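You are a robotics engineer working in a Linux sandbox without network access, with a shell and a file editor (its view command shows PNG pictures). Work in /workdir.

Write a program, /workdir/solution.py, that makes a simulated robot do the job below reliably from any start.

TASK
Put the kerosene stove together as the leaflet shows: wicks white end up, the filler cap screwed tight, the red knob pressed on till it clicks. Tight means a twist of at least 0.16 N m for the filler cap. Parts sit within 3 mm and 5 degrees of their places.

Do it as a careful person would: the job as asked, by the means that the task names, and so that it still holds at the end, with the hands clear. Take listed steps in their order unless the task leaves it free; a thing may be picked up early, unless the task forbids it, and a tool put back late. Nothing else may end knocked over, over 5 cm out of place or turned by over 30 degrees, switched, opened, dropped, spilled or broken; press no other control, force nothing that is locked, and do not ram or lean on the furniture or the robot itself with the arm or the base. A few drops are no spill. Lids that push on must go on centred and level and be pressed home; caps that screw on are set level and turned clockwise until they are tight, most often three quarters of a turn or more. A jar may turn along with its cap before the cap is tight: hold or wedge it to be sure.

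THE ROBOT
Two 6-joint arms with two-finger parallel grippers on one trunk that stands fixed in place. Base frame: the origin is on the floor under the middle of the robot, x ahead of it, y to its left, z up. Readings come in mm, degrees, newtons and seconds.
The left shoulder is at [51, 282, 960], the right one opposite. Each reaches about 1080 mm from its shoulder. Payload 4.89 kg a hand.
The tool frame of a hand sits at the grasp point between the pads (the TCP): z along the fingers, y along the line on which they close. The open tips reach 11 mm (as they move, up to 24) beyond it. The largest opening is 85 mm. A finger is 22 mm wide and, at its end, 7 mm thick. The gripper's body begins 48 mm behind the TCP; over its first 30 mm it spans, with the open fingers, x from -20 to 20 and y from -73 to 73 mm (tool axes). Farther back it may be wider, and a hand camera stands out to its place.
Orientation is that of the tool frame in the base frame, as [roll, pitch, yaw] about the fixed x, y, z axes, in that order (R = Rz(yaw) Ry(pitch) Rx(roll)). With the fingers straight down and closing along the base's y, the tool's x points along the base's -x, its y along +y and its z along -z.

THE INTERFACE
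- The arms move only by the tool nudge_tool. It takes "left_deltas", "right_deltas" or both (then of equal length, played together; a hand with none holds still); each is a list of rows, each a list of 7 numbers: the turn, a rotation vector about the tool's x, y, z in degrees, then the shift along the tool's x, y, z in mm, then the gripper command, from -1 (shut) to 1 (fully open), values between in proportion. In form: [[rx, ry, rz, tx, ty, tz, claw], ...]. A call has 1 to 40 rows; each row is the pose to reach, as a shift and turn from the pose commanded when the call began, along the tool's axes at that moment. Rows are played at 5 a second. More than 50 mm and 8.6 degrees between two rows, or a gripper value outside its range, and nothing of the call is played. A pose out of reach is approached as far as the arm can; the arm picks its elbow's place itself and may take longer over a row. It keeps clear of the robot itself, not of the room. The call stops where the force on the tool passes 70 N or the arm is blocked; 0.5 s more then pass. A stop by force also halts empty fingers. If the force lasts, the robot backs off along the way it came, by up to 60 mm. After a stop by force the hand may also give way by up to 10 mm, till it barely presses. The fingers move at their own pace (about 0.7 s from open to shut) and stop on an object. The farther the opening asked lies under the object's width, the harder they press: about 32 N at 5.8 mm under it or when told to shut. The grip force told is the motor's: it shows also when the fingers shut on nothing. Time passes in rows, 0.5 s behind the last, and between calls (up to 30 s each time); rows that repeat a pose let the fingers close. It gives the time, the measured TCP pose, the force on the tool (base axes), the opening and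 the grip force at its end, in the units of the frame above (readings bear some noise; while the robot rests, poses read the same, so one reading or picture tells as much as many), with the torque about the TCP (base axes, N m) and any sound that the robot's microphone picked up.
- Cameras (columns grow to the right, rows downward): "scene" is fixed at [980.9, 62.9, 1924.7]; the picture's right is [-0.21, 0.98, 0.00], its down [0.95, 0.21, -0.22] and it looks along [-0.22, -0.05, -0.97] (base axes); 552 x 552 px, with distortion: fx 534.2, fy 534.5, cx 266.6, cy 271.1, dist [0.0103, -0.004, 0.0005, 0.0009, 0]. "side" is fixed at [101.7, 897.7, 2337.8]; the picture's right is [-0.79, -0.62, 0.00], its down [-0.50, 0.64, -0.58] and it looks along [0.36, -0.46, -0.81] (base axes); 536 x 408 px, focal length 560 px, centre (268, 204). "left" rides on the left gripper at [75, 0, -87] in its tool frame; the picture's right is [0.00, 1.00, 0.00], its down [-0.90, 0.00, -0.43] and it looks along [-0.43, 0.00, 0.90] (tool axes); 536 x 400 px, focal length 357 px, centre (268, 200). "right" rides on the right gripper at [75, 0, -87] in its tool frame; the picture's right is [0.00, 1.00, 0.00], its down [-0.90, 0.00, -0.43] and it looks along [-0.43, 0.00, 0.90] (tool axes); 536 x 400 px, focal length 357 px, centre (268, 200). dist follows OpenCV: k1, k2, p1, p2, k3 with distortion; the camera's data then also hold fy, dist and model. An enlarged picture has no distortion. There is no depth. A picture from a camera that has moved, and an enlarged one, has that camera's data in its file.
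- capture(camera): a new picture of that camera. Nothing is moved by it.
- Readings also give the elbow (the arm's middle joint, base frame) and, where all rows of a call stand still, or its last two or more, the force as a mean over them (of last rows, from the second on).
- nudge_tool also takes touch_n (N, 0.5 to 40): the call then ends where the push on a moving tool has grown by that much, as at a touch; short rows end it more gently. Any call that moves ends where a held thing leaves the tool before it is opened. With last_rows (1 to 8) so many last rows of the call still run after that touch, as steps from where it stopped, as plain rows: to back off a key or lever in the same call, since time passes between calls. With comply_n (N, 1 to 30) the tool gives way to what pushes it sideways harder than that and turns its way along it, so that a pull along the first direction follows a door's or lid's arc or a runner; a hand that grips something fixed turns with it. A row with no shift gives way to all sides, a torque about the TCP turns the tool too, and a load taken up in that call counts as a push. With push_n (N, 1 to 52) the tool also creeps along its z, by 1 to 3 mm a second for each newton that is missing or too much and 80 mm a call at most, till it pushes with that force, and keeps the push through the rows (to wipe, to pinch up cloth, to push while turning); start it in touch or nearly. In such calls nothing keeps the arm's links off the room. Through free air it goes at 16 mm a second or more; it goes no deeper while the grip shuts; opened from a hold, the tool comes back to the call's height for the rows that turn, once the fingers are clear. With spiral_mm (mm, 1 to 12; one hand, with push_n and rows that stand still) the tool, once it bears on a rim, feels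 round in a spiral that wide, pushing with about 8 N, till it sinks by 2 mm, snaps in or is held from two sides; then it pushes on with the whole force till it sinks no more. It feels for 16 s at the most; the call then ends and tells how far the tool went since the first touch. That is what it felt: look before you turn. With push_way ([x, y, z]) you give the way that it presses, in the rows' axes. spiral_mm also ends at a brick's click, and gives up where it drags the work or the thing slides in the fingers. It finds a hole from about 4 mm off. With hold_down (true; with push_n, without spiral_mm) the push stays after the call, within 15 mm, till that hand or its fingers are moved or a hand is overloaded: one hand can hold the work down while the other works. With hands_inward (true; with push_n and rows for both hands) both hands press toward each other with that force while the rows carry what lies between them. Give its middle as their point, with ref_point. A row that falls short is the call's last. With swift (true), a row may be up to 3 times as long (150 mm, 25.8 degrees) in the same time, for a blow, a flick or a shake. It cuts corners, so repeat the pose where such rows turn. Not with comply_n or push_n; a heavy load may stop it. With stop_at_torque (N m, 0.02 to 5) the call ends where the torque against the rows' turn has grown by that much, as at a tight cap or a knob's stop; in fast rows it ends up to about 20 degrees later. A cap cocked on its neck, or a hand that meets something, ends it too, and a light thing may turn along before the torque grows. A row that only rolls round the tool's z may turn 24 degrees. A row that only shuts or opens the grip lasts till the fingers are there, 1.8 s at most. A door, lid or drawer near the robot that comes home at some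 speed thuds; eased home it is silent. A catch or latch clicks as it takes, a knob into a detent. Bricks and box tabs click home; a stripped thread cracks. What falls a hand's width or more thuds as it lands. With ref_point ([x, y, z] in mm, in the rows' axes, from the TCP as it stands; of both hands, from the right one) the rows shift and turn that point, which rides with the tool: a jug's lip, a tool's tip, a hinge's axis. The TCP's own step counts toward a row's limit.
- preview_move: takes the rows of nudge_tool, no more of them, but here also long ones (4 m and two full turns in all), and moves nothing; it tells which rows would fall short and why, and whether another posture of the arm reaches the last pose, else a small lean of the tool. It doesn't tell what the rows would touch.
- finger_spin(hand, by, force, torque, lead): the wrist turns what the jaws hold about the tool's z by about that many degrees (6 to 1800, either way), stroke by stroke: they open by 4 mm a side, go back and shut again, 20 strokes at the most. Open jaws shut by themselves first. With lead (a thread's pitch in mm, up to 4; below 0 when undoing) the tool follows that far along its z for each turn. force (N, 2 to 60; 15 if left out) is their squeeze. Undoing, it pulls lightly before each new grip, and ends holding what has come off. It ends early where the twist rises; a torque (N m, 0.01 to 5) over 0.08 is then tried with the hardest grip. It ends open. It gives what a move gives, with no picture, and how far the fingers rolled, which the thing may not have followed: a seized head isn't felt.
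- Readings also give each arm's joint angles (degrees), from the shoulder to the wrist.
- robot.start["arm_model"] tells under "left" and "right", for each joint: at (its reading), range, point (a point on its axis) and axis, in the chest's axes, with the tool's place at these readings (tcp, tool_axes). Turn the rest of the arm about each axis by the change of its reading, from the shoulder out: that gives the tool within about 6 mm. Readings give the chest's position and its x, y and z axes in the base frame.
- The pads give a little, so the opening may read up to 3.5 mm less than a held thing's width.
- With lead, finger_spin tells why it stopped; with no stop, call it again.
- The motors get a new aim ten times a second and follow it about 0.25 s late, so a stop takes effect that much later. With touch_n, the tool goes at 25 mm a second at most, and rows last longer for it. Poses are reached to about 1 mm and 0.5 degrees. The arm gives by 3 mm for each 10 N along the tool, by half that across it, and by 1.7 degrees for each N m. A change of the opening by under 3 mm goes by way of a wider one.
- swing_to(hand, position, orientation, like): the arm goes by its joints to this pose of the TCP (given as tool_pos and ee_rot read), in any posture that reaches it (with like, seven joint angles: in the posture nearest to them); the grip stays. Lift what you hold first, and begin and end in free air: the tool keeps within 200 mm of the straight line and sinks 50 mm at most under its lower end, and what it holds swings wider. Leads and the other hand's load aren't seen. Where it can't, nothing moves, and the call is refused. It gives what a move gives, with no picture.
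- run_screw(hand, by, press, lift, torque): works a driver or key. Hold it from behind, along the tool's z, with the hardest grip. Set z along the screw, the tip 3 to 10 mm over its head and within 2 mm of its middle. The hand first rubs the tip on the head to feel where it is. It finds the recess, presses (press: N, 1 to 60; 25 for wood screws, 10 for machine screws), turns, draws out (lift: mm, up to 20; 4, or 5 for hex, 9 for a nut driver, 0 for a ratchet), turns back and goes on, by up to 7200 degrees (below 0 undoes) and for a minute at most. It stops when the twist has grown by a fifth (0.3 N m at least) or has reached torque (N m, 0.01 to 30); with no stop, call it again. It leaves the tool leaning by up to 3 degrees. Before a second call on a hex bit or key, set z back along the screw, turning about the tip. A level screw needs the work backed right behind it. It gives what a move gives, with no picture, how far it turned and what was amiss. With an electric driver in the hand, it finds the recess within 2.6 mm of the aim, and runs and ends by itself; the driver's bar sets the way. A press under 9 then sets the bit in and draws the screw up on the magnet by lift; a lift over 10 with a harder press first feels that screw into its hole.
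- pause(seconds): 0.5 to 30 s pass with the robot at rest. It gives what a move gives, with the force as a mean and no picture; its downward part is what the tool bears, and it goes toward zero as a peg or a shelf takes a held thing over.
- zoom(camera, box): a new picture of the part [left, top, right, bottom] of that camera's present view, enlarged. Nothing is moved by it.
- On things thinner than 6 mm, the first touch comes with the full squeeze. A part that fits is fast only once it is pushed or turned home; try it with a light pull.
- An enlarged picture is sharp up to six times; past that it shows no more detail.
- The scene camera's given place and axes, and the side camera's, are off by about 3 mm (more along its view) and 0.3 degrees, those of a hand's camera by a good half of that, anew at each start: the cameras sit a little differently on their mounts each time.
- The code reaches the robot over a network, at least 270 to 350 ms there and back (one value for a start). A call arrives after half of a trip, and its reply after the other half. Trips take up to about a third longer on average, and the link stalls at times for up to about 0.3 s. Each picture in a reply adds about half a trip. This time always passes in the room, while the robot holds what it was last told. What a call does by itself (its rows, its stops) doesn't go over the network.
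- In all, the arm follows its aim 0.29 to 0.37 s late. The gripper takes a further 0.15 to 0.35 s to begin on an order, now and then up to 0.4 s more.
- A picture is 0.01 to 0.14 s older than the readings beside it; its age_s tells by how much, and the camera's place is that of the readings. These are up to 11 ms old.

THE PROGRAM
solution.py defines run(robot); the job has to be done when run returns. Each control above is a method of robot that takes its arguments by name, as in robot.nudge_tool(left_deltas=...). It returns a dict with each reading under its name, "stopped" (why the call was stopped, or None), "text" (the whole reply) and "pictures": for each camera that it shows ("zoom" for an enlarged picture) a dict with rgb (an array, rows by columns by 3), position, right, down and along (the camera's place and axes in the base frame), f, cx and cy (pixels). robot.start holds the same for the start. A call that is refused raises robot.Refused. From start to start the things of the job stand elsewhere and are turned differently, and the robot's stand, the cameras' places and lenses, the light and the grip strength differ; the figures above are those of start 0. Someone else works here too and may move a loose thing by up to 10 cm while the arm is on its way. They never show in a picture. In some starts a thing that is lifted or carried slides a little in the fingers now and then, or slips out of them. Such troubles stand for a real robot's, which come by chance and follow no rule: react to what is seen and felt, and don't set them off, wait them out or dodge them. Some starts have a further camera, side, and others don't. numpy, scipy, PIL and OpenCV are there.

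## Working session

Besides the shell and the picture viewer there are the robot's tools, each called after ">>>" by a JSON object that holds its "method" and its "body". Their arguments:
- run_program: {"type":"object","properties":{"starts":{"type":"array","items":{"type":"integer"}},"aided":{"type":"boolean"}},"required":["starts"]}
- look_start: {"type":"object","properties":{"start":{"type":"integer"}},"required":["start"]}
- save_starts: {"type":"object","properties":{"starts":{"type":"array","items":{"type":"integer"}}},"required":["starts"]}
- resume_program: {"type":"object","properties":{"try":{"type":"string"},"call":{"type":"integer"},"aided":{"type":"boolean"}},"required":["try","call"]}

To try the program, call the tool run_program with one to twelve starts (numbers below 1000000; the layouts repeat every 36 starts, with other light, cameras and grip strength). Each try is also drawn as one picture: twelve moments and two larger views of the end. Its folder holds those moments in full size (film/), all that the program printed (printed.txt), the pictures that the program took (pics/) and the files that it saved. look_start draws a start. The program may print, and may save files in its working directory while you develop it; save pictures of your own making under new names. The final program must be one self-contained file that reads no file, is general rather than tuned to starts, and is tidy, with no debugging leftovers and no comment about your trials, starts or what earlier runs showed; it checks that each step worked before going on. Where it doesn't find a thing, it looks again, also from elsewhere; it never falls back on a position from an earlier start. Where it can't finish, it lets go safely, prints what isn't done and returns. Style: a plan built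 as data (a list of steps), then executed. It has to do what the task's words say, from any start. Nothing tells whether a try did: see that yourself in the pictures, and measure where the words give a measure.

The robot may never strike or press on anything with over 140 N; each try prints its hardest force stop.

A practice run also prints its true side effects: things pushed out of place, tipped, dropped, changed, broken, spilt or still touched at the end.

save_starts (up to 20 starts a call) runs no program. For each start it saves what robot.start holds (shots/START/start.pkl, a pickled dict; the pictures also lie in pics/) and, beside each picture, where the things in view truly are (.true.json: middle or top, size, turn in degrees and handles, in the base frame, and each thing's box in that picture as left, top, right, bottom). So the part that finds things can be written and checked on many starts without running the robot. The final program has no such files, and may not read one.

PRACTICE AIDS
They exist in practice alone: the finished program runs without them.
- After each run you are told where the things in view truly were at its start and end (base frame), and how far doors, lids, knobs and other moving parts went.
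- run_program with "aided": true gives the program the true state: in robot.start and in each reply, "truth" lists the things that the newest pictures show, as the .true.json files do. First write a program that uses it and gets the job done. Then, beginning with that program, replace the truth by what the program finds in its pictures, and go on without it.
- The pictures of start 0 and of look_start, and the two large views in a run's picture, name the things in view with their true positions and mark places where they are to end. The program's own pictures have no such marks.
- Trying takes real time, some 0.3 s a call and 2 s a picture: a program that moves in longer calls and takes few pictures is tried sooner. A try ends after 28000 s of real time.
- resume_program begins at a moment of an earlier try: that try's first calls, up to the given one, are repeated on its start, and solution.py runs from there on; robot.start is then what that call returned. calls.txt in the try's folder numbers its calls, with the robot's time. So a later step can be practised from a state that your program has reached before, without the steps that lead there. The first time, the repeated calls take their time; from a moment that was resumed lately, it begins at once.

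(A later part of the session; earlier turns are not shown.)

```bash
cd /workdir && cat src/p3_arm.py
```

```text
# ------------------------------------------------------------------------------------- the arms

CAMERA_MOUNT = Pose(np.array([75.0, 0.0, -87.0]),
                    np.array([[0, 1, 0], [-0.9025, 0, -0.4306], [-0.4306, 0, 0.9025]]).T)
PICTURE = np.array([536.0, 400.0])
FOCAL = 357.4


def tool_axes(heading, tilt=0.0):
    """Fingers down but leaning towards the heading, the camera on the side they lean away from."""
    return rotation(heading * UP) @ rotation([0, -tilt, 0]) @ np.diag([-1.0, 1.0, -1.0])


def heading_of(tool):
    return wrap(bearing(tool.R[:, 1]) - 90)


def between(start, goal, share):
    """A tool pose on the way from one to another; the wrist never takes the way round the back."""
    turn = heading_of(goal) - heading_of(start)
    straight = start.towards(Pose(goal.p, rotation(-turn * UP) @ goal.R), share)
    return Pose(straight.p, rotation(share * turn * UP) @ straight.R)


def tip_reach(gap):
    """How far the finger tips stand out beyond the tool's grasp point."""
    return float(np.interp(gap, [30, 56, 85], [24, 20, 11]))


def hand_bodies(gap):
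    """The hand as convex bodies in its own frame: two pads, two links, the palm, then the rest."""
    half, tip = gap / 2, tip_reach(gap)
    pad = [(half, tip), (half + 7, tip), (half + 7, tip - 6), (half + 14, tip - 13),
           (half + 14, tip - 39), (half, tip - 39)]
    link = [(half + 3, tip - 39), (half + 14, tip - 36), (half + 30, tip - 46),
            (max(63, half + 31), -68), (35, -80), (8, -60)]

    def box(y, low, high):
        return [(-y, low), (y, low), (y, high), (-y, high)]

    sections = [(np.multiply(shape, (side, 1)), (-width, width))
                for shape, width in ((pad, 11), (link, 19)) for side in (1, -1)]
    sections += [(box(30, -80, -48), (-20, 20)), (box(38, -300, -78), (-38, 38)),
                 (box(16, -120, -80), (66, 101)), (box(12, -126, -100), (38, 66)),
                 (box(20, -124, -82), (-54, -28))]
    return [np.array([[(x, y, z) for y, z in shape] for x in xs], float) for shape, xs in sections]


@lru_cache(maxsize=None)
def hand_points(gap):
    """Points on the hand's surface: those of the pads, and all the others."""
    clouds = []
    for near, far in hand_bodies(gap):
        rim = np.vstack([np.linspace(a, b, int(np.linalg.norm(b - a) / 9) + 1, False)
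                         for a, b in zip(near, np.roll(near, 1, 0))])
        depth = far[0] - near[0]
        clouds.append(np.vstack([rim + share * depth for share in np.linspace(0, 1, 4)]))
    return np.vstack(clouds[:2]), np.vstack(clouds[2:])


class Arm:
    """One arm: where it is, where it was told to be, and what it holds."""

    def __init__(self, robot, name):
        self.robot, self.name, self.side = robot, name, 1 if name == 'left' else -1
        self.base = np.array([60.0, 420.0 * self.side, 960.0])
        self.read(robot.start)
        self.aim, self.gap = self.pose, min(self.opening, 85.0)
        self.biases, self.bias = [], np.zeros(3)
        self.mount_error, self.calibrated = Pose(ORIGIN), False
        self.load, self.hold, self.source = None, None, None

    def read(self, reply):
        angles = reply[f'{self.name}_ee_rot']
        self.pose = Pose(np.array(reply[f'{self.name}_tool_pos'], float),
                         Rotation.from_euler('xyz', angles, degrees=True).as_matrix())
        self.force = np.array(reply[f'{self.name}_force'], float)
        self.opening = float(reply[f'{self.name}_finger_gap'])
        return reply

    def plane(self, tool):
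        """The heading of the arm's plane for that tool pose, and the reach it has to spare."""
        wrist = tool.p - 242 * tool.R[:, 2] - self.base
        heading = bearing(wrist) + self.side * np.degrees(np.arcsin(min(134 / flat(wrist), 1)))
        normal = polar(1.0, heading + 90)
        joint = wrist - 100 * unit(np.cross(tool.R[:, 2], normal))
        return heading, 817 - np.linalg.norm(joint - (joint @ normal) * normal)

    def raised(self, tool, level):
        """The tool pose lifted to that level, or as near to it as the arm reaches."""
        lifts = np.linspace(max(level - tool.p[2], 0), 0, 16)
        return tool.shifted(next((z for z in lifts if self.plane(tool.shifted(z * UP))[1] > 5), 0) * UP)

    def move(self, *poses, gap=None, step=35.0, rest=1, **guards):
        """Goes through the poses in straight lines. Tells why it stopped early, if it did."""
        self.gap = self.gap if gap is None else gap
        path = [self.aim]
        for pose in poses:
            start = path[-1]
            turn = np.linalg.norm(rotation_vector(start.R.T @ pose.R))
            count = int(np.ceil(max(np.linalg.norm(pose.p - start.p) / step, turn / 7.5)))
            path += [start.towards(pose, (k + 1) / count) for k in range(count)]
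        path = path[1:] + [path[-1]] * max(rest, len(path) == 1)
        for first in range(0, len(path), 40):
            stopped = self.play(path[first:first + 40], guards)
            if stopped:
                return stopped
        return None

    def play(self, path, guards):
        steps = [self.aim.inverse() @ pose for pose in path]
        rows = [[*map(float, rotation_vector(step.R)), *map(float, step.p), self.gap / 42.5 - 1]
                for step in steps]
        self.reply = self.read(self.robot.nudge_tool(**{f'{self.name}_deltas': rows}, **guards))
        travelled, stopped = np.linalg.norm(path[-1].p - self.aim.p), self.reply['stopped']
        if not stopped and 'push_n' not in guards and flat(self.pose.p - path[-1].p) > 8:
            stopped, self.aim = 'out of reach', self.pose
        elif stopped and list(guards) == ['touch_n']:
            way = path[-1].p - self.aim.p
            share = np.clip((self.pose.p - self.aim.p) @ way / max(way @ way, 1e-6), 0, 1)
            self.aim = self.aim.towards(path[-1], share)
        elif stopped or 'push_n' in guards:
            self.aim = self.pose
        elif travelled > 20 and np.linalg.norm(self.force) < 1.8:
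            self.aim = path[-1].towards(self.pose, 0.3)
        else:
            self.aim = path[-1]
        self.check_load()
        return stopped

    def check_load(self):
        if self.load and self.opening < 0.5 * self.load.kind.grip.width:
            thing, self.load = self.load, None
            thing.pose = thing.on = None
            raise Trouble(f'the {thing.kind.name} slipped out of the fingers')

    def go(self, *poses, **options):
        """Moves where nothing is expected to be in the way."""
        stopped = self.move(*poses, **options)
        if stopped:
            raise Trouble(f'the {self.name} hand was stopped on its way: {stopped}')

    def rise(self, by, **options):
        return self.move(self.aim.shifted(by * UP), **options)

    def correct(self, target):
        """Moves by as much as the tool is off the target, whatever its load makes it sag."""
        turn = target.R @ self.pose.R.T
        self.go(Pose(self.aim.p + target.p - self.pose.p, turn @ self.aim.R), step=8)

    def look(self, points=None):
        """A picture from the hand's camera, enlarged to these points if any are given."""
        zoom = 1.0
        if points is not None:
            local = (self.pose @ CAMERA_MOUNT).inverse()(points)
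            pixels = PICTURE / 2 + FOCAL * local[:, :2] / np.maximum(local[:, 2:], 30)
            low, high = np.clip([pixels.min(0) - 10, pixels.max(0) + 10], 0, PICTURE)
            zoom = min(4.0, (PICTURE / np.maximum(high - low, 1)).min())
        if zoom < 1.2:
            picture = self.robot.capture(camera=self.name)['pictures'][self.name]
        else:
            corner = np.clip((low + high - PICTURE / zoom) / 2, 0, PICTURE - PICTURE / zoom)
            box = [int(v) for v in (*corner, *(corner + PICTURE / zoom))]
            picture = self.robot.zoom(camera=self.name, box=box)['pictures']['zoom']
        view = View(picture, self)
        if not self.calibrated:
            self.biases.append(view.told.p - self.pose(CAMERA_MOUNT.p))
            self.bias = np.mean(self.biases, 0)
        self.pose = view.told.shifted(-self.bias) @ CAMERA_MOUNT.inverse()
        view.hide(self.bodies()[:5])
        return view

    def bodies(self):
        return [self.pose(body.reshape(-1, 3)) for body in hand_bodies(self.opening)]

    def viewpoint(self, point, distance, offset, tilt):
        """The tool pose that faces the camera to a point, leaning as much more as the reach asks."""
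        for lean in range(tilt, 66, 5):
            axes = tool_axes(bearing(point - self.base) + offset, lean)
            tool = Pose(point - axes @ CAMERA_MOUNT([0, 0, distance]), axes)
            if self.plane(tool)[1] > 15:
                break
        return tool

    def parking(self):
        return Pose(np.array([400.0, 330.0 * self.side, 1040.0]), tool_axes(0))


# ------------------------------------------------------------------------------ planning a grasp

def holds(kind, tilts):
    """Tool poses, in the part's frame, that hold it."""
    grip = kind.grip
    for tilt in tilts:
        sine, cosine = np.sin(np.radians(tilt)), np.cos(np.radians(tilt))
        ahead, height = grip.offset[0], max(grip.tips, grip.floor + 1 + 11 * sine)
        if grip.offset[1]:
            # A wall is pinched only so deep that the links behind the pads pass over its rim.
            depth = min(kind.height - grip.tips, 42 * cosine - 20 * sine - 3)
            ahead, height = (depth + 11 * sine) * sine / cosine / 2, kind.height - depth
        axes = tool_axes(0, tilt)
        for aside in {grip.offset[1], -grip.offset[1]}:
            yield tilt, Pose(np.array([ahead, aside, height]) - tip_reach(grip.width) * axes[:, 2], axes)


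class Clutter:
    """What the hand has to keep clear of."""

    def __init__(self, things):
        self.solids = [(thing, solid, solid.summit(thing.pose))
                       for thing in things for solid in thing.kind.solids]

    def crowding(self, tool, gap, target):
        """A cost for all that the hand comes near to; only the pads may be at the target."""
        pads, others = (tool(points) for points in hand_points(gap))
        whole = np.vstack([pads, others])
        rooms = [3 * (others[:, 2].min() - TABLE)]
        for thing, solid, top in self.solids:
            points = others if thing is target else whole
            points = points[points[:, 2] < top + 4]
            if len(points):
                aside, above = solid.beside(points, thing.pose), 3 * (points[:, 2] - top)
                rooms.append(np.maximum(aside, above).min())
        rooms = np.array(rooms)
        return (1.5 * np.maximum(10 - rooms, 0) + 60 * (rooms < 1)).sum()

    def headroom(self, points, margin):
        """How far these points have to rise to pass over everything within the margin."""
        needs = [TABLE + 12 - points[:, 2].min()]
        for thing, solid, top in self.solids:
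            low = points[points[:, 2] < top + 150]
            over = low[solid.beside(low, thing.pose, hollow=False) < margin]
            if len(over):
                needs.append(top + 14 - over[:, 2].min())
        return max(needs)


def best_tool(arm, frames, hold, gap, clutter, target, lift):
    """Of these equal poses of a part, the one that the arm holds best: (cost, tool pose)."""
    options = []
    for frame in frames:
        tool = frame @ hold
        heading, spare = arm.plane(tool)
        spare = min(spare, arm.plane(tool.shifted(lift * UP))[1])
        off = abs(wrap(heading_of(tool) - heading))
        if spare > 3 and off < 115:
            options.append((0.08 * off + 0.3 * max(off - 60, 0) + 0.4 * max(25 - spare, 0), tool))
    best = (np.inf, None)
    for cost, tool in sorted(options, key=lambda option: option[0]):
        if cost < best[0]:
            best = min(best, (cost + clutter.crowding(tool, gap, target), tool), key=lambda o: o[0])
    return best


def turned(kind, pose):
    """The poses of a part that differ only by a turn that does not matter to a grip or a seat."""
    return [pose @ standing(ORIGIN, yaw) for yaw in range(0, 360, 90 if kind is RING else 10)]
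```

```bash
cd /workdir && sed -n 1,320p src/p4_job.py
```

```text
# -------------------------------------------------------------------------------------- the job

@dataclass(frozen=True, eq=False)
class Seat:
    """Where a part belongs on the tank."""
    kind: Kind
    place: np.ndarray           # of its foot, in the tank's frame
    entry: float                # how much higher its foot meets the seat's edge
    fasten: Callable            # brings it home from there, and tells whether it got there


class Job:
    LOOSE = (TANK, SHIELD, RING, WICK_BLOCK, POST_BLOCK, KNOB, CAP, SPREADER, OUTER, INNER)
    STORES = {WICK_BLOCK: (WICK, WICK_STORE), POST_BLOCK: (POST, POST_STORE)}
    TRIES = 5

    def __init__(self, robot):
        self.robot = robot
        self.arms = [Arm(robot, 'left'), Arm(robot, 'right')]
        self.edge, self.scene_error, self.doubted = None, np.zeros(3), set()
        self.things = [Thing(kind) for kind in self.LOOSE]
        self.tank = self.things[0]
        for block in self.things[:]:
            kind, places = self.STORES.get(block.kind, (None, []))
            block.pose = standing(ORIGIN) if places else None
            self.things += [Thing(kind, standing(place), block) for place in places]

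    def attempt(self, step):
        """Does a step; after each trouble it looks at the table anew and goes on from there."""
        self.doubted.clear()
        for tries in range(self.TRIES):
            try:
                if tries:
                    self.recover()
                step.action(self, *step.arguments)
                return True
            except (Trouble, self.robot.Refused) as trouble:
                print(f'{step.title}: {trouble}')
        return False

    def recover(self):
        for arm in self.arms:
            if arm.load and arm.load.seat is None:
                self.set_down(arm)
        self.survey()

    def give_up(self):
        """Puts what is held back where it came from, and takes the hands away."""
        for arm in self.arms:
            try:
                if arm.load:
                    self.travel(arm, arm.source)
                    self.set_down(arm)
                self.park(arm)
            except (Trouble, self.robot.Refused) as trouble:
                print(f'letting go: {trouble}')

    # -- what is where

    def other(self, arm):
        return self.arms[arm is self.arms[0]]

    def placed(self, but=None):
        """The things whose place is known and that are not in a hand."""
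        away = [arm.load for arm in self.arms if arm.load] + [but] * bool(but)
        return [thing for thing in self.things if thing.pose and thing not in away and thing.on not in away]

    def relocate(self, thing, pose):
        """Notes a new place for a thing and for all that it bears."""
        for other in self.things:
            if other.on is thing:
                other.pose = pose @ thing.pose.inverse() @ other.pose
        thing.pose = pose

    def seat_pose(self, seat):
        return self.tank.pose @ standing(seat.place)

    # -- getting about

    def travel(self, arm, goal, gap=None):
        """Goes up and across until it is over the goal, high over all that stands near the way."""
        other, start, gap = self.other(arm), arm.aim, gap or arm.gap
        count = 2 + int(max(flat(goal.p - start.p) / 30, abs(heading_of(goal) - heading_of(start)) / 7))
        way = [between(start, goal, share) for share in np.linspace(0, 1, count)]
        crossing = arm.side * (goal.p[1] - other.pose.p[1]) < 100
        if not other.load and (crossing or min(flat(pose.p - other.pose.p) for pose in way[count // 2:]) < 175):
            self.park(other)
        points = np.vstack(hand_points(round(arm.opening if arm.load else max(gap, arm.gap))))
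        if arm.load:
            points = np.vstack([points, arm.hold(arm.load.kind.points())])
        clutter = Clutter(self.placed())
        level = max(pose.p[2] + clutter.headroom(pose(points), 120) for pose in way)
        way = [arm.raised(pose, level) for pose in way]
        if any(clutter.headroom(pose(points), 6) > 11 for pose in way[2:-2]):
            raise Trouble(f'the {arm.name} hand does not reach high enough')
        if way[0].p[2] > start.p[2] + 2:
            arm.go(way[0], step=30, rest=0)
        arm.go(*way[1:], gap=gap, step=48)

    def descend(self, arm, goal):
        """Comes down slowly, ready to stop at a touch."""
        if np.linalg.norm(goal.p - arm.aim.p) > 1:
            arm.go(goal, step=5, touch_n=4)

    def park(self, arm):
        if flat(arm.aim.p - arm.parking().p) > 20:
            self.travel(arm, arm.parking())

    def watch(self, arm):
        """Takes the idle hand to where its camera sees the stove from the side, clear of the other."""
        other = self.other(arm)
        busy = np.vstack(hand_points(round(other.opening)))
        busy = np.vstack([other.pose.shifted(z * UP)(busy) for z in (0, -60, -120)])
        for distance in range(450, 700, 50):
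            axes = tool_axes(-60 * arm.side, 33)
            goal = Pose(self.tank.pose.p + 150 * UP - axes @ CAMERA_MOUNT([0, 0, distance]), axes)
            if cdist(busy, goal(hand_points(85)[0])).min() > 50:
                break
        if np.linalg.norm(arm.aim.p - goal.p) > 25:
            self.travel(arm, goal, gap=85)

    # -- seeing

    def look(self, arm, points=None):
        view = arm.look(points)
        view.hide(self.other(arm).bodies())
        return view

    def match(self, thing, views):
        for arm in self.arms:
            if arm.load:
                self.relocate(arm.load, arm.pose @ arm.hold)
        others = [other for other in self.things
                  if other.pose and other is not thing and flat(other.pose.p - thing.pose.p) < 400]
        return Match(thing.kind, views, others)

    def survey(self):
        """Finds in the fixed camera all that stands loose on the table."""
        for arm in self.arms:
            self.park(arm)
        view = View(self.robot.capture(camera='scene')['pictures']['scene'])
        view.told = view.told.shifted(-self.scene_error)
        survey, found, missing = Survey(view), [], []
        self.edge = survey.edge
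        for thing in self.things:
            if thing.on is None and thing.kind in self.LOOSE and all(thing is not arm.load for arm in self.arms):
                score, pose = survey.find(thing.kind, found)
                if score < 0.55:
                    missing.append(thing.kind.name)
                    continue
                if thing.kind.symmetry == 180 and abs(wrap(pose.yaw - thing.pose.yaw)) > 90:
                    pose = pose @ standing(ORIGIN, 180)
                self.relocate(thing, pose)
                found.append(thing)
        if missing:
            raise Trouble('not found: ' + ', '.join(missing))

    def locate_standing(self, match, pose, reach):
        """Fits a thing that stands flat on the table, up to so far from where it is expected."""
        turn = 4 if match.kind.symmetry else 0
        pose = match.search([pose], lattice(x=(reach, 1.5), y=(reach, 1.5), rz=(turn, 1)), pose.p, 1.0)
        return match.refine(pose, (3, 3, 0, 0, 0, turn / 2), pose.p)

    def locate_stored(self, match, pose):
        """Fits a wick or a post that leans in its hole."""
        lean = np.degrees(6 / match.kind.height)
        pose = match.search([pose], lattice(rx=(lean, lean / 8), ry=(lean, lean / 8)), pose.p, 0.7)
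        return match.refine(pose, (0.5, 0.5, 0, 2, 2, 0), pose.p, (1.2, 0.6))

    def locate_free(self, match, pose, pivot, tool=None):
        """Fits all freedoms of a part. If it is not near the pose, it may have slid in the tool."""
        kind = match.kind
        lean = np.degrees(1.5 / max(kind.height, kind.radius, 30))
        searches = [([pose], lattice()),
                    ([pose], lattice(x=(3, 1.5), y=(3, 1.5), z=(12, 1.5), rx=(5 * lean, lean), ry=(5 * lean, lean)))]
        if tool:
            swings = [moved(pose, np.r_[0, 0, 0, angle * tool.R[:, 1]], pivot)
                      for angle in np.arange(-30, 30, 1.5 * lean)]
            slides = lattice(x=(12, 1.5), z=(21, 1.5))[:, :3] @ tool.R.T
            searches.append((swings, np.hstack([slides, 0 * slides])))
        best = (-1.0, pose)
        for (poses, motions), enough in zip(searches, (0.72, 0.6, 0)):
            fit = match.refine(match.search(poses, motions, pivot, 1.0),
                               (3, 3, 3, 3, 3, 2 * bool(kind.symmetry)), pivot, (1.5, 0.8, 0.5))
            best = max(best, (match.support(fit), fit), key=lambda entry: entry[0])
            if best[0] > enough:
                break
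        return best[1]

    def measure(self, thing, views, reach=12):
        """Notes where exactly a thing is. Tells whether it was seen."""
        match, holder = self.match(thing, views), next((arm for arm in self.arms if arm.load is thing), None)
        if holder:
            pose = self.locate_free(match, thing.pose, holder.pose([0, 0, 15]), holder.pose)
        elif thing.on is self.tank:
            pose = self.locate_free(match, thing.pose, thing.pose.p)
        elif thing.on:
            pose = self.locate_stored(match, thing.pose)
        else:
            pose = self.locate_standing(match, thing.pose, reach)
        if match.support(pose) < 0.45:
            return False
        self.relocate(thing, pose)
        if holder:
            holder.hold = holder.pose.inverse() @ pose
        return True

    def confirm(self, thing, views, reach=12):
        if not self.measure(thing, views, reach):
            raise Trouble(f'the {thing.kind.name} is not where it was expected')

    def check_neighbours(self, target, view):
        """Makes sure that nothing near the target has been moved, as far as the picture shows."""
        for thing in self.placed(but=target.on or target):
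            if thing.on is None and thing not in self.doubted and thing.room(target.pose.p) < 220:
                match = self.match(thing, [view])
                if match.extent(thing.pose) > 30:
                    if match.support(self.locate_standing(match, thing.pose, 9)) < 0.35:
                        self.doubted.add(thing)
                        raise Trouble(f'the {thing.kind.name} seems to have been moved')

    def calibrate(self, arm):
        """Finds how the hand's camera sits on its mount, from several views of the tank."""
        first, matches, poses = not any(each.calibrated for each in self.arms), [], []
        self.park(self.other(arm))
        for stand in ((300, 0, 0), (215, -50, 0), (195, 0, 25), (215, 50, 0), None):
            if stand:
                self.travel(arm, arm.viewpoint(self.tank.pose.p + 100 * UP, *stand), gap=85)
            else:
                self.watch(arm)
            match = self.match(self.tank, [self.look(arm, self.tank.pose(circle(124, 100)))])
            pose = self.locate_standing(match, poses[0] if poses else self.tank.pose, 9 if poses else 27)
            poses.append(match.refine(pose, (3, 3, 3, 0.5, 0.5, 2), pose.p + 100 * UP))
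            matches.append(match)
            if match.support(poses[-1]) < 0.5:
                raise Trouble('the tank is not where it was expected')
        start, amounts = standing([*poses[0].p[:2], TABLE], poses[0].yaw), np.zeros(9)

        def apply(x):
            arm.mount_error = Pose(3 * x[:3], rotation(0.3 * x[3:6]))
            return moved(start, np.array([*(10 * x[6:8]), 0, 0, 0, 2 * x[8]]), start.p)

        for reach in (1.0, 0.8, 0.6):
            sightings = [seen for match, pose in zip(matches, poses) for seen in match.sightings(pose, reach)]
            amounts = least_squares(lambda x: np.append(Match.misses(apply(x), sightings), 0.7 * x),
                                    amounts, loss='soft_l1' if reach == 1 else 'cauchy', f_scale=0.4).x
            poses = [apply(amounts)] * len(matches)
        if min(match.support(poses[0]) for match in matches) < 0.6:
            arm.mount_error = Pose(ORIGIN)
            raise Trouble('the views of the tank do not agree')
        arm.calibrated = True
        if first:
            self.scene_error = self.tank.pose.p - poses[0].p
            for thing in self.placed():
                thing.pose = thing.pose.shifted(-self.scene_error)
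        self.relocate(self.tank, poses[0])

    def calibrate_cameras(self):
        for arm in sorted(self.arms, key=lambda arm: flat(self.tank.pose.p - arm.base)):
            if not arm.calibrated:
                self.calibrate(arm)

    # -- taking things up and putting them down

    def plan_grasp(self, thing, goal, tilts, lift, arms=None, without=None):
        """The arm, tool pose and tilt that suit both a thing's place and its goal, or None."""
        kind, best = thing.kind, (np.inf, None)
        things = self.placed(but=without)
        clutter, at_goal = Clutter(things), Clutter([other for other in things if other is not thing])
        for arm in arms or self.arms:
            for tilt, hold in holds(kind, tilts):
                cost = 0.3 * tilt + 0.02 * flat(thing.pose.p - arm.base)
                if cost > best[0]:
                    break
                frames = turned(kind, thing.pose)
                if kind is TANK:
                    frames = [frame for frame in frames if np.isfinite(best_tool(
                        arm, [goal @ thing.pose.inverse() @ frame], hold, 50, clutter, thing, lift)[0])]
                else:
                    above = max(thing.pose.p[2] + lift - goal.p[2], 0)
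                    cost += best_tool(arm, turned(kind, goal), hold, kind.grip.release, at_goal, thing, above)[0]
                more, tool = best_tool(arm, frames, hold, kind.grip.approach, clutter, thing, min(lift, 130))
                if cost + more < best[0]:
                    best = cost + more, (arm, tool, tilt)
        return best[1] if best[0] < 130 else None

    def grasp(self, thing, goal, tilts, lift):
        """Looks at a thing from above and from close by, then grips it. Gives the arm that holds it."""
        kind, grip = thing.kind, thing.kind.grip
        plan = self.plan_grasp(thing, goal, tilts, lift)
        if plan is None:
            raise Trouble(f'there is no way to grip the {kind.name}')
        arm, tool, tilt = plan
        hover = max(kind.height - grip.tips, 0) + 22
        self.travel(arm, tool.shifted(hover * UP), gap=grip.approach)
        for _ in range(2):
            view = self.look(arm)
            for each in filter(None, (thing.on, thing)):
                self.confirm(each, [view])
            self.check_neighbours(thing, view)
            tool = (self.plan_grasp(thing, goal, [tilt], lift, [arm]) or plan)[1]
            if abs(heading_of(tool) - heading_of(arm.aim)) > 12 or flat(tool.p - arm.aim.p) > 15:
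                self.travel(arm, tool.shifted(hover * UP))
            if arm.aim.p[2] < tool.p[2] + hover + 10:
                break
            self.descend(arm, tool.shifted(hover * UP))
        stopped = arm.move(tool.shifted((hover - 12) * UP), tool, step=5, touch_n=4)
        if stopped and arm.pose.p[2] > tool.p[2] + 1.5:
            raise Trouble(f'the fingers met something above the {kind.name}')
        seen = arm.pose.inverse() @ thing.pose
        arm.move(gap=0, rest=2)
        if not -2 < arm.opening - grip.width < 3 + 0.05 * tilt:
            arm.move(gap=grip.approach)
            raise Trouble(f'the fingers did not close on the {kind.name}')
        pinch = (tool.inverse() @ thing.pose).p[1]
        arm.load, arm.hold, arm.source = thing, Pose(np.array([seen.p[0], pinch, seen.p[2]]), seen.R), tool
        return arm

    def let_go(self, arm):
```

```bash
cd /workdir && sed -n 320,600p src/p4_job.py; cat dev/hook.py; cat dev/lib.py; cat dev/lv.py; cat dev/lt.sh; cat build.sh
```

```text
    def let_go(self, arm):
        """Opens the fingers and draws them up and off the thing."""
        thing, grip = arm.load, arm.load.kind.grip
        self.relocate(thing, arm.pose @ arm.hold)
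        arm.aim = Pose(arm.pose.p, arm.aim.R)
        arm.load = None
        arm.move(gap=grip.release, rest=2)
        arm.rise(thing.kind.height - grip.tips + 25, step=12)

    def set_down(self, arm):
        """Lowers what is held until it bears on what is under it, and lets it go."""
        arm.rise(TABLE - (arm.pose @ arm.hold).p[2] - 8, step=3, rest=0, touch_n=3)
        self.let_go(arm)

    def slide(self, thing, goal, tilts):
        """Carries a thing to another place on the table, just clear of the top."""
        arm = self.grasp(thing, goal, tilts, 10)
        lift = 12 if thing is self.tank else 7
        end = (goal @ thing.pose.inverse() @ arm.aim).shifted(lift * UP)
        arm.go(arm.aim.shifted(lift * UP), step=3)
        arm.go(end, step=8)
        arm.rise(-lift, step=2)
        self.let_go(arm)
        self.relocate(thing, goal)
        self.confirm(thing, [self.look(arm)])

    def free_places(self, thing):
        """The places that a thing can be slid to in a straight line, leaving room for the fingers."""
        radius, start = thing.kind.radius, thing.pose.p
        places = start + lattice(x=(200, 8), y=(200, 8))[:, :3]
        free = places[:, 0] > min(self.edge + radius + 8, start[0] - 1)
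        ways = start + np.linspace(0, 1, 12)[:, None, None] * (places - start)
        for other in self.placed(but=thing):
            if other.on is None:
                now = other.room(start) - 1
                free &= other.room(places) > min(radius + 32, now)
                free &= (other.room(ways) > min(radius + 12, now)).all(0)
        return places[free]

    def bring_tank(self):
        """Moves and turns the tank, if need be, so that both hands reach it well."""
        def strain(places):
            return sum(np.maximum(flat(places - arm.base) - 865, 0) ** 2 for arm in self.arms) ** 0.5

        def neck_reach(pose):
            return min(flat(pose(NECK) - arm.base) for arm in self.arms)

        nearest = min(self.arms, key=lambda arm: flat(self.tank.pose.p - arm.base))
        if not nearest.calibrated:
            self.calibrate(nearest)
        capped = any(thing.kind is CAP and thing.on is self.tank for thing in self.things)
        for _ in range(3):
            pose, places = self.tank.pose, self.free_places(self.tank)
            place = places[(strain(places) + 0.1 * flat(places - pose.p)).argmin()]
            if strain(pose.p) - strain(place) < 20 or strain(pose.p) < 35:
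                place = pose.p
            goals = [standing(place, pose.yaw + turn) for turn in sorted(range(-170, 180, 10), key=abs)]
            goal = next((goal for goal in goals if capped or neck_reach(goal) < 875), goals[0])
            if goal is goals[0] and place is pose.p:
                return
            if not self.plan_grasp(self.tank, goal, TANK.grip.tilts, 10):
                goal = goals[0] if place is not pose.p else pose.towards(goal, 0.5)
            self.slide(self.tank, goal, TANK.grip.tilts)

    def fetch(self, thing):
        """Slides a thing that is too far or too crowded for a good grip to a better place."""
        base = min((arm.base for arm in self.arms), key=lambda base: flat(thing.pose.p - base))
        places = self.free_places(thing)
        room = np.min([other.room(places) for other in self.placed(but=thing) if other.on is None], 0)
        cost = (np.maximum(flat(places - base), 900) + 0.3 * flat(places - thing.pose.p)
                - np.minimum(room - thing.kind.radius, 70))
        tilts = STEEP_TILTS if thing.kind.grip.offset[1] else thing.kind.grip.tilts
        self.slide(thing, Pose(places[cost.argmin()], thing.pose.R), tilts)

    # -- fitting a part

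    def hover_heights(self, seat):
        """The heights over its seat at which a held part is lined up."""
        if seat.kind in (OUTER, SHIELD):
            inside = self.seat_pose(seat)(np.vstack([circle(r, 0) for r in (1, 25, seat.kind.radius - 5)]))
            return [Clutter(self.placed()).headroom(inside, 2), seat.entry + 9]
        return [seat.entry + 12]

    def pick(self, seat):
        """Takes up a part for this seat. Gives the arm that holds it."""
        kind, goal = seat.kind, self.seat_pose(seat)
        stock = ([thing for thing in self.things if thing.seat is seat]
                 or [thing for thing in self.things if thing.kind is kind and thing.seat is None])
        stock = sorted((thing for thing in stock if thing.pose), key=lambda t: t.pose.p[0] + 0.3 * abs(t.pose.p[1]))
        if not stock:
            raise Trouble(f'the {kind.name} is not found')
        level = goal.p[2] + max(self.hover_heights(seat)[0], 50)
        thing = next((thing for thing in stock
                      if self.plan_grasp(thing, goal, kind.grip.tilts, level - thing.pose.p[2])), None)
        if thing is None:
            thing = stock[0]
            if thing.on is None:
                self.fetch(thing)
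        arm = self.grasp(thing, goal, kind.grip.tilts, level - thing.pose.p[2])
        thing.on, thing.seat = None, seat
        arm.go(arm.aim.shifted(32 * UP), step=6, rest=0)
        return arm

    def both_views(self, arm, seat, pose):
        """Pictures of a part and its seat from the working hand and from the side."""
        points = np.vstack([pose(seat.kind.points()), self.seat_pose(seat)(circle(32, seat.entry))])
        views = [self.look(each, points) for each in (arm, self.other(arm))]
        match = self.match(self.tank, views)
        tank = match.refine(self.tank.pose, (1, 1, 0, 0, 0, 0.4), self.tank.pose.p, (1.5, 0.8))
        if match.support(tank) > 0.5:
            self.relocate(self.tank, tank)
        elif match.extent(tank) > 60:
            self.confirm(self.tank, views)
        return views

    def tool_over(self, arm, seat, height, choose=False):
        """The tool pose that has the held part upright and that high over its seat."""
        frames, hold = turned(seat.kind, self.seat_pose(seat)), arm.hold.inverse()
        if choose:
            tool = best_tool(arm, frames, hold, seat.kind.grip.release, Clutter(self.placed()), arm.load, height)[1]
            if tool is None:
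                raise Trouble(f'the seat of the {seat.kind.name} is out of reach')
        elif seat.kind.symmetry:
            tool = min((frame @ hold for frame in frames), key=lambda t: -np.trace(t.R.T @ arm.pose.R))
        else:
            tool = standing(frames[0].p, (arm.pose @ arm.hold).yaw) @ hold
        return tool.shifted(height * UP)

    def align(self, arm, seat, height):
        """Brings the held part, as the cameras see it, straight over its seat."""
        thing = arm.load

        def askew():
            part, goal = arm.pose @ arm.hold, self.seat_pose(seat)
            twist = abs(wrap(4 * (part.yaw - goal.yaw))) / 2 if seat.kind.symmetry else 0
            return max(flat(part.p - goal.p), 0.6 * part.lean, twist)

        for _ in range(4):
            self.confirm(thing, self.both_views(arm, seat, arm.pose @ arm.hold))
            error = askew()
            for _ in range(3):
                if askew() > (0.55 if height < seat.entry + 20 else 1.5):
                    arm.correct(self.tool_over(arm, seat, height))
            if error < 3:
                return
        raise Trouble(f'the {thing.kind.name} does not stay still in the hand')

    def height_over(self, arm, seat):
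        return (arm.pose @ arm.hold).p[2] - self.seat_pose(seat).p[2]

    def lower(self, arm, seat, force=3.0):
        """Down until it bears on something. Tells how high over its seat the part is then."""
        if not arm.rise(-self.height_over(arm, seat) - 9, step=1.5, rest=0, touch_n=force):
            raise Trouble(f'the {seat.kind.name} meets no seat')
        return self.height_over(arm, seat)

    def rest_on(self, arm, seat):
        return any(self.lower(arm, seat, force) < 2 for force in (3, 2))

    def plug_in(self, arm, seat):
        """Pushes a wick or a post into its hole, feeling round for it if it stands on the rim."""
        if any(self.lower(arm, seat, 4) < 2.5 for _ in range(2)):
            return True
        arm.move(rest=3, push_n=8, spiral_mm=4, push_way=[float(v) for v in arm.aim.R.T @ -UP])
        return self.lower(arm, seat, 4) < 2.5

    def click_on(self, arm, seat):
        """Presses the knob down its spindle until it snaps."""
        self.lower(arm, seat)
        for _ in range(12):
            if 'snap' in arm.reply['text'] or 'click' in arm.reply['text']:
                return True
            if arm.force[2] > 22:
                break
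            arm.rise(-2.5, step=2.5, rest=1)
        return False

    def screw_on(self, arm, seat):
        """Sets the cap on its neck and turns it until it is tight."""
        if self.lower(arm, seat) > 7.5:
            return False
        for _ in range(4):
            reply = arm.read(self.robot.finger_spin(hand=arm.name, by=720, force=20, torque=0.25, lead=1.5))
            arm.aim, arm.gap, arm.reply = arm.pose, arm.opening, reply
            if 'torque asked' in reply['text']:
                return True
        return False

    def mount(self, arm, seat):
        """Carries the held part to its seat, brings it home there and lets it go."""
        thing, heights = arm.load, self.hover_heights(seat)
        self.travel(arm, self.tool_over(arm, seat, heights[0], choose=True))
        self.watch(self.other(arm))
        self.confirm(self.tank, [self.look(self.other(arm), self.tank.pose(TANK.points()))])
        for height in heights:
            self.descend(arm, self.tool_over(arm, seat, height))
            self.align(arm, seat, height)
        for _ in range(4):
            if seat.fasten(self, arm, seat):
                self.let_go(arm)
                thing.on, thing.pose = self.tank, self.seat_pose(seat)
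                return
            arm.aim = Pose(arm.pose.p, arm.aim.R)
            arm.rise(heights[-1] - self.height_over(arm, seat), step=4)
            self.align(arm, seat, heights[-1])
        raise Trouble(f'the {seat.kind.name} does not go onto its seat')

    def sits(self, arm, thing):
        """Whether a part is seen to sit in its place."""
        seen = self.measure(thing, self.both_views(arm, thing.seat, thing.pose))
        return seen and np.linalg.norm(thing.pose.p - self.seat_pose(thing.seat).p) < 2.5 and thing.pose.lean < 3.5

    def fit(self, seat):
        """Takes a part, sets it on its seat, and checks that it sits there."""
        for thing in self.things:
            if thing.seat is seat and thing.on is self.tank:
                arm = min(self.arms, key=lambda arm: flat(thing.pose.p - arm.base))
                self.travel(arm, arm.viewpoint(thing.pose.p, 170 + seat.kind.height, 0, 10), gap=85)
                self.watch(self.other(arm))
                self.confirm(self.tank, [self.look(self.other(arm), self.tank.pose(TANK.points()))])
                if self.sits(arm, thing):
                    return
        arm = next((arm for arm in self.arms if arm.load), None) or self.pick(seat)
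        thing = arm.load
        self.mount(arm, seat)
        if not self.sits(arm, thing):
            raise Trouble(f'the {seat.kind.name} does not sit right')

    def clear_hands(self):
        for arm in self.arms:
            self.park(arm)


@dataclass(frozen=True)
class Step:
    title: str
    action: Callable
    arguments: tuple = ()


def fitting(title, *seat):
    return Step(title, Job.fit, (Seat(*seat),))


PLAN = [
    Step('find the parts', Job.survey),
    Step('bring the tank within reach', Job.bring_tank),
    Step('calibrate the hand cameras', Job.calibrate_cameras),
    fitting('press the red knob on', KNOB, SPINDLE + 81.2 * UP, 12.3, Job.click_on),
    fitting('screw the filler cap on', CAP, NECK + 79.0 * UP, 10.3, Job.screw_on),
    Step('bring the tank within reach', Job.bring_tank),
    *(fitting(f'put wick {k + 1} in', WICK, hole + 85 * UP, 15.3, Job.plug_in) for k, hole in enumerate(WICK_HOLES)),
    fitting('set the inner chimney on', INNER, 100.3 * UP, 7.7, Job.rest_on),
    fitting('set the flame spreader on', SPREADER, 167.3 * UP, 8.0, Job.rest_on),
    fitting('set the outer chimney on', OUTER, 85.0 * UP, 15.3, Job.rest_on),
    fitting('set the heat shield on', SHIELD, 75.3 * UP, 10.0, Job.rest_on),
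    *(fitting(f'put post {k + 1} in', POST, socket + 75.3 * UP, 30.0, Job.plug_in) for k, socket in enumerate(SOCKETS)),
    fitting('lay the pan support on', RING, 211.0 * UP, 10.0, Job.rest_on),
    Step('take the hands away', Job.clear_hands),
]


def run(robot):
    job = Job(robot)
    for index, step in enumerate(PLAN):
        if not job.attempt(step):
            job.give_up()
            print('Not done: ' + '; '.join(rest.title for rest in PLAN[index:]))
            return
    print('The stove is put together.')


# ===== practice logging (not part of the final program) =====
import pickle, time, traceback, re
np.set_printoptions(suppress=True, precision=1, linewidth=200)
TXT = open('log.txt', 'w'); _print = print
def print(*a):
    _print(*a, file=TXT, flush=True)
    if not str(a[0]).startswith((' ', '==')): _print(*[str(x)[:130] for x in a], f'#{len(LOG)}')
LOG = []; T0 = time.time(); CTX = {'step': '', 'calls': 0}
def _f(p): return f'[{p.p[0]:.1f} {p.p[1]:.1f} {p.p[2]:.1f} lean {p.lean:.1f} yaw {p.yaw:.1f}]'
def _extra(rep):
    extra = [l[:260] for l in rep['text'].split('\n') if l and not l.startswith(('left_', 'right_', 'time_s', 'chest', 'left joints', 'right joints'))]
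    return re.sub(r'stopped in row (\d+) .{0,14} the force on the tool changed by as much as was asked[^|]*', r'TOUCH@\1', ' | '.join(extra))
class Spy:
    def __init__(self, robot): self.r = robot; self.start = robot.start; self.Refused = robot.Refused
    def __getattr__(self, name):
        def call(**k):
            rep = getattr(self.r, name)(**k); CTX['calls'] += 1
            if name in ('nudge_tool', 'finger_spin'):
                h = k.get('hand') or ('left' if 'left_deltas' in k else 'right'); rows = k.get(h + '_deltas', [])
                g = {x: y for x, y in k.items() if not x.endswith('deltas') and x not in ('push_way', 'hand')}
                print(f"   {CTX['calls']}{h[0]} t{rep['time_s']:.0f} n{len(rows)} {np.array(rep[h + '_tool_pos'])} F{np.array(rep[h + '_force'])} g{rep[h + '_finger_gap']} {g or ''} {_extra(rep)}")
            return rep
        return call
_vinit = View.__init__
def vinit(self, picture, arm=None):
    _vinit(self, picture, arm); self.id = len(LOG)
    ok, jpg = cv2.imencode('.png', self.rgb)
    LOG.append(dict(step=CTX['step'], png=jpg, pic={k: v for k, v in picture.items() if k != 'rgb'}, arm=arm and arm.name, fits=[], cam=(self.camera.p, self.camera.R),
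                    things=[(t.kind.name, t.pose.p, t.pose.R) for t in CTX['job'].things if t.pose], tool=arm and (arm.pose.p, arm.pose.R, arm.opening)))
View.__init__ = vinit
_support = Match.support
def support(self, pose):
    s = _support(self, pose); n = 0
    for v in self.views:
        pix = np.vstack([np.zeros((0, 2))] + [t[2] for t in Match(self.kind, [v], self.others).traces(pose)]).astype('f4'); n += len(pix)
        LOG[v.id]['fits'].append(dict(kind=self.kind.name, p=pose.p, R=pose.R, s=s, views=[w.id for w in self.views], hidden=np.packbits(v.hidden), cam=(v.camera.p, v.camera.R), pix=pix))
    line = f'   see {self.kind.name} {[v.id for v in self.views]} {s:.2f}/{n} {_f(pose)}'
    if line != CTX.get('last'): print(line)
    CTX['last'] = line
    return s
Match.support = support
_find = Survey.find
def find(self, kind, others):
    r = _find(self, kind, others); print(f'   survey {kind.name} {r[0]:.2f} {r[1] and _f(r[1])}'); return r
Survey.find = find
def wrapm(name, after):
    f = getattr(Job, name)
    def g(self, *a, **k):
        r = f(self, *a, **k); after(self, r, *a, **k); return r
    setattr(Job, name, g)
wrapm('calibrate', lambda j, r, arm: print('  CAL', arm.name, arm.bias, arm.mount_error.p, rotation_vector(arm.mount_error.R).round(2).tolist(), _f(j.tank.pose), 'scene', j.scene_error))
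wrapm('grasp', lambda j, r, t, *a, **k: print('  GRASP', t.kind.name, r.name, f'head {heading_of(r.pose):.0f} tilt {180-r.pose.lean:.0f} gap {r.opening} hold', r.hold.p))
wrapm('sits', lambda j, r, arm, t: print('  SITS', t.kind.name, r, t.pose.p - j.seat_pose(t.seat).p, f'lean {t.pose.lean:.1f}'))
_measure = Job.measure
def measure(self, thing, views, *a, **k):
    arm = next((a for a in self.arms if a.load is thing), None); b = arm and arm.hold
    r = _measure(self, thing, views, *a, **k)
    if arm:
        pv = b.inverse()([0, 0, 15]); d = arm.hold(pv) - b(pv); w = rotation_vector(arm.hold.R @ b.R.T)
        print('  HELD', thing.kind.name, r, 'slid', d, 'turn', w, 'BIG' * int(np.abs(d).max() > 2.5 or np.abs(w[:2]).max() > 4))
    return r
Job.measure = measure
_attempt = Job.attempt
def attempt(self, step):
    CTX['step'] = step.title; CTX['job'] = self
    print(f'== {step.title} ({time.time() - T0:.0f}s real, call {CTX["calls"]})')
    return _attempt(self, step)
Job.attempt = attempt
_run = run
def run(robot):
    try:
        _run(Spy(robot))
    except Exception:
        _print(traceback.format_exc()[-1200:])
    pickle.dump(LOG, open('log.pkl', 'wb'))
    print(f'END {time.time() - T0:.0f}s real')
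import pickle, glob, sys
exec(''.join(open(f'/workdir/src/{f}').read() for f in ('p1_parts.py', 'p2_sight.py', 'p3_arm.py')))
np.set_printoptions(suppress=True, precision=2, linewidth=200)
def load(run): return pickle.load(open('/workdir/runs/%03d_start%s/log.pkl' % (int(run.split('_')[0]), run.split('_')[1]), 'rb'))
def view(L, i, k=-1):
    e = L[i]; v = View({**e['pic'], 'rgb': cv2.imdecode(e['png'], 1)}); v.id = i
    if 'cam' in e: v.told = Pose(*e['cam'])
    if e['fits']:
        f = e['fits'][k]; v.told = Pose(*f['cam']); h, w = v.hidden.shape
        v.hidden = np.unpackbits(f['hidden'])[:h * w].reshape(h, w).copy()
    return v
def pose_of(L, i, k=-1): f = L[i]['fits'][k]; return Pose(f['p'], f['R'])
def draw(match, pose, s=1.5):
    ims = []
    for v in match.views:
        im = cv2.resize(v.rgb, None, fx=s, fy=s, interpolation=cv2.INTER_CUBIC)
        for t in Match(match.kind, [v], match.others).traces(pose):
            for p in t[2]: cv2.circle(im, tuple(int(x) for x in np.round(((p + .5) * s - .5) * 16)), 14, (0, 255, 255), -1, cv2.LINE_AA, 4)
        ims.append(im)
    return ims
def sheet(ims, cols=3, name='/tmp/v.png', scale=1):
    H = max(i.shape[0] for i in ims); W = max(i.shape[1] for i in ims)
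    out = np.zeros((-(-len(ims) // cols) * H, min(cols, len(ims)) * W, 3), np.uint8)
    for k, im in enumerate(ims):
        y, x = k // cols * H, k % cols * W; out[y:y + im.shape[0], x:x + im.shape[1]] = im
    cv2.imwrite(name, cv2.resize(out, None, fx=scale, fy=scale, interpolation=cv2.INTER_AREA)[..., ::-1])
def fitshape(make, par, views, pose, floor=-np.inf, reaches=(1.2, 0.8, 0.5, 0.4), free=(1, 1, 0, 0, 0, 0), fixed=()):
    """make(par) -> outline function with a constant number of points."""
    names = [n for n in par if n not in fixed]; x0 = np.array([par[n] for n in names], float); x = np.r_[np.zeros(6), x0]; free = np.array(free)
    def pts(x, v):
        P = moved(pose, x[:6] * free, pose.p); C = make({**par, **dict(zip(names, x[6:]))})(pose.inverse()(v.camera.p))
        return P(np.vstack(C)), P(np.vstack(C) + .1 * unit(np.vstack([np.gradient(c, axis=0) for c in C])))
    for reach in reaches:
        obs = []
        for v in views:
            a, b = pts(x, v); pix = v.project(a); n = unit(v.project(b) - pix)[:, ::-1] * [1, -1]
            o, g = v.nearest_edges(pix, n, max(1.5, reach * v.scale(pose.p))); g &= v.shows(pix) & (a[:, 2] > floor)
            obs.append((v, pix + o[:, None] * n, n, g))
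        res = lambda x: np.concatenate([((v.project(pts(x, v)[0]) - e) * n).sum(1)[g] / v.scale(pose.p) * 3 for v, e, n, g in obs] + [0.3 * (x[6:] - x0), 0.01 * x[:6]])
        x = least_squares(res, x, loss='cauchy', f_scale=reach, max_nfev=30).x
    par = {**par, **dict(zip(names, x[6:].round(2).tolist()))}; P = moved(pose, x[:6] * free, pose.p)
    m = Match(Kind('k', [], make(par)), views, floor)
    print(par, P.p, f'lean {P.lean:.1f} yaw {P.yaw:.1f} support', [round(Match(m.kind, [v], floor).support(P), 2) for v in views])
    return draw(m, P, 1.2)
# view log pictures: lv.py RUN ids(py expr) [cols] [scale] [raw]
import sys, pickle, glob, cv2, numpy as np
run = sys.argv[1]
d = '/workdir/runs/%03d_start%s' % (int(run.split('_')[0]), run.split('_')[1])
L = pickle.load(open(d + '/log.pkl', 'rb'))
ids = eval(sys.argv[2]); ids = [ids] if isinstance(ids, int) else list(ids)
cols = int(sys.argv[3]) if len(sys.argv) > 3 else 2
sc = float(sys.argv[4]) if len(sys.argv) > 4 else 1.5
raw = len(sys.argv) > 5
ims = []
for i in ids:
    e = L[i]; im = cv2.imdecode(e['png'], 1)[..., ::-1].copy()
    h, w = im.shape[:2]; s = sc * 536 / w
    im = cv2.resize(im, None, fx=s, fy=s, interpolation=cv2.INTER_CUBIC)
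    txt = f"{i % len(L)} {e['arm']} "
    last = {}
    for f in e['fits']: last[f['kind']] = f
    for n, f in enumerate(last.values()):
        txt += f"{f['kind'][:6]} {f['s']:.2f} "
        if raw: continue
        col = [(0, 255, 255), (255, 0, 255), (0, 255, 0)][n % 3]
        for p in f['pix']:
            cv2.circle(im, tuple(int(v) for v in np.round(((p + .5) * s - .5) * 16)), 16, col, -1, cv2.LINE_AA, 4)
    if last and not raw:
        hid = np.unpackbits(f['hidden'])[:h * w].reshape(h, w)
        cs, _ = cv2.findContours(cv2.resize(hid, im.shape[1::-1], interpolation=cv2.INTER_NEAREST), cv2.RETR_LIST, cv2.CHAIN_APPROX_SIMPLE)
        cv2.drawContours(im, cs, -1, (255, 128, 0), 1)
    cv2.putText(im, txt, (4, 14), 0, 0.5, (0, 0, 0), 3); cv2.putText(im, txt, (4, 14), 0, 0.5, (255, 255, 255), 1)
    ims.append(im)
H = max(i.shape[0] for i in ims); W = max(i.shape[1] for i in ims)
rows = -(-len(ims) // cols); out = np.zeros((rows * H, min(cols, len(ims)) * W, 3), np.uint8)
for k, im in enumerate(ims):
    y, x = k // cols * H, k % cols * W; out[y:y + im.shape[0], x:x + im.shape[1]] = im
cv2.imwrite('/tmp/v.png', out); print(out.shape)
#!/bin/bash
# lt.sh RUN_START from to   (e.g. 18_2)
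r=${1%_*}; s=${1#*_}
sed -n "/$2/,/$3/p" /workdir/runs/$(printf %03d $r)_start$s/log.txt | sed -E "s/\{'touch_n': ([0-9.]+)\}/T\1/; s/ +/ /g; s/\[ /[/g" | uniq | cut -c1-${4:-220}
#!/bin/bash
cd /workdir; cat src/p1_parts.py src/p2_sight.py src/p3_arm.py src/p4_job.py > solution.py
[ "$1" = final ] || cat dev/hook.py $2 >> solution.py
python -c "import ast;ast.parse(open('solution.py').read())" && wc -l solution.py
```

```bash
cd /workdir && dev/lt.sh 18_4 "== lay the pan" "END" 200 | head -70; python dev/lv.py 18_4 "range(140,148)" 4 0.75
```

```text
== lay the pan support on (858s real, call 408)
 409l t1009 n12 [822.2 344.3 998.4] F[-0.8 -0.5 0.7] g23.6 
 see pan support [143] 0.88/175 [880.3 376.7 740.0 lean 0.0 yaw 24.8]
 411l t1019 n40 [824. 349. 807.1] F[-0.6 0.8 -0.3] g23.6 T4 
 see pan support [144] 0.77/87 [880.0 376.0 740.0 lean 0.0 yaw 24.8]
 413l t1022 n10 [821.5 348. 768.2] F[-0.9 0.8 -0.3] g23.6 T4 
 414l t1024 n2 [821.6 348.1 768.3] F[-0.3 0.5 0.7] g5.9 
 GRASP pan support left head 25 tilt 0 gap 5.9 hold [-64.9 0. 28.1]
 415l t1027 n6 [822.2 347.7 800.7] F[-0.6 0.5 -4.6] g5.9 
 416l t1029 n7 [821.6 349.8 1004.1] F[0.9 0.2 -3.6] g5.9 
 417l t1033 n14 [810.1 80. 1007.2] F[-3.8 12.7 3. ] g6.8 
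 see tank [145] 0.66/121 [846.8 19.1 740.0 lean 0.0 yaw -155.2]
 419l t1035 n4 [811.3 81.6 1008.1] F[-0.7 5.3 -2.8] g5.8 T4 TOUCH@3
lay the pan support on: the left hand was stopped on its way: stopped in row 3 (left hand): the force on the tool changed by as much as was asked; the commanded pose now lies on the row's line, as far
 420l t1040 n18 [394.4 322.7 1042.9] F[0.2 0.6 -3.8] g5.8 
lay the pan support on: the left hand was stopped on its way: out of reach
 421r t1043 n12 [399.8 -329.6 1039.2] F[0. -0.2 0.2] g84.9 
 survey tank 0.77 [847.6 10.9 740.0 lean 0.0 yaw -156.0]
 survey wick block 0.96 [688.9 -256.3 740.0 lean 0.0 yaw 96.0]
 survey post block 0.86 [666.7 298.7 740.0 lean 0.0 yaw 84.0]
 423l t1050 n19 [780.4 -19.6 1008.8] F[-21. -1. 6.1] g10.0 
lay the pan support on: the left hand was stopped on its way: out of reach
 424l t1055 n19 [416.3 341.2 1030.7] F[0. 0.1 -3.8] g5.9 
lay the pan support on: the left hand was stopped on its way: out of reach
 survey tank 0.76 [847.7 12.9 740.0 lean 0.0 yaw -156.0]
 survey wick block 0.97 [688.9 -256.2 740.0 lean 0.0 yaw 96.0]
 survey post block 0.86 [666.8 298.4 740.0 lean 0.0 yaw 84.0]
 426l t1062 n19 [776. -6.9 1008. ] F[-0.4 0. -0.2] g0.0 heard: thud | stopped in row 19 (left hand): the held thing left the tool; the commanded pose is now the measured one
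lay the pan support on: the pan support slipped out of the fingers
 427l t1067 n18 [400.6 331.2 1041.4] F[-0.3 -0.5 -0.9] g0.0 heard: thud, thud
Not done: lay the pan support on; take the hands away
END 920s real
(804, 1608, 3)
```

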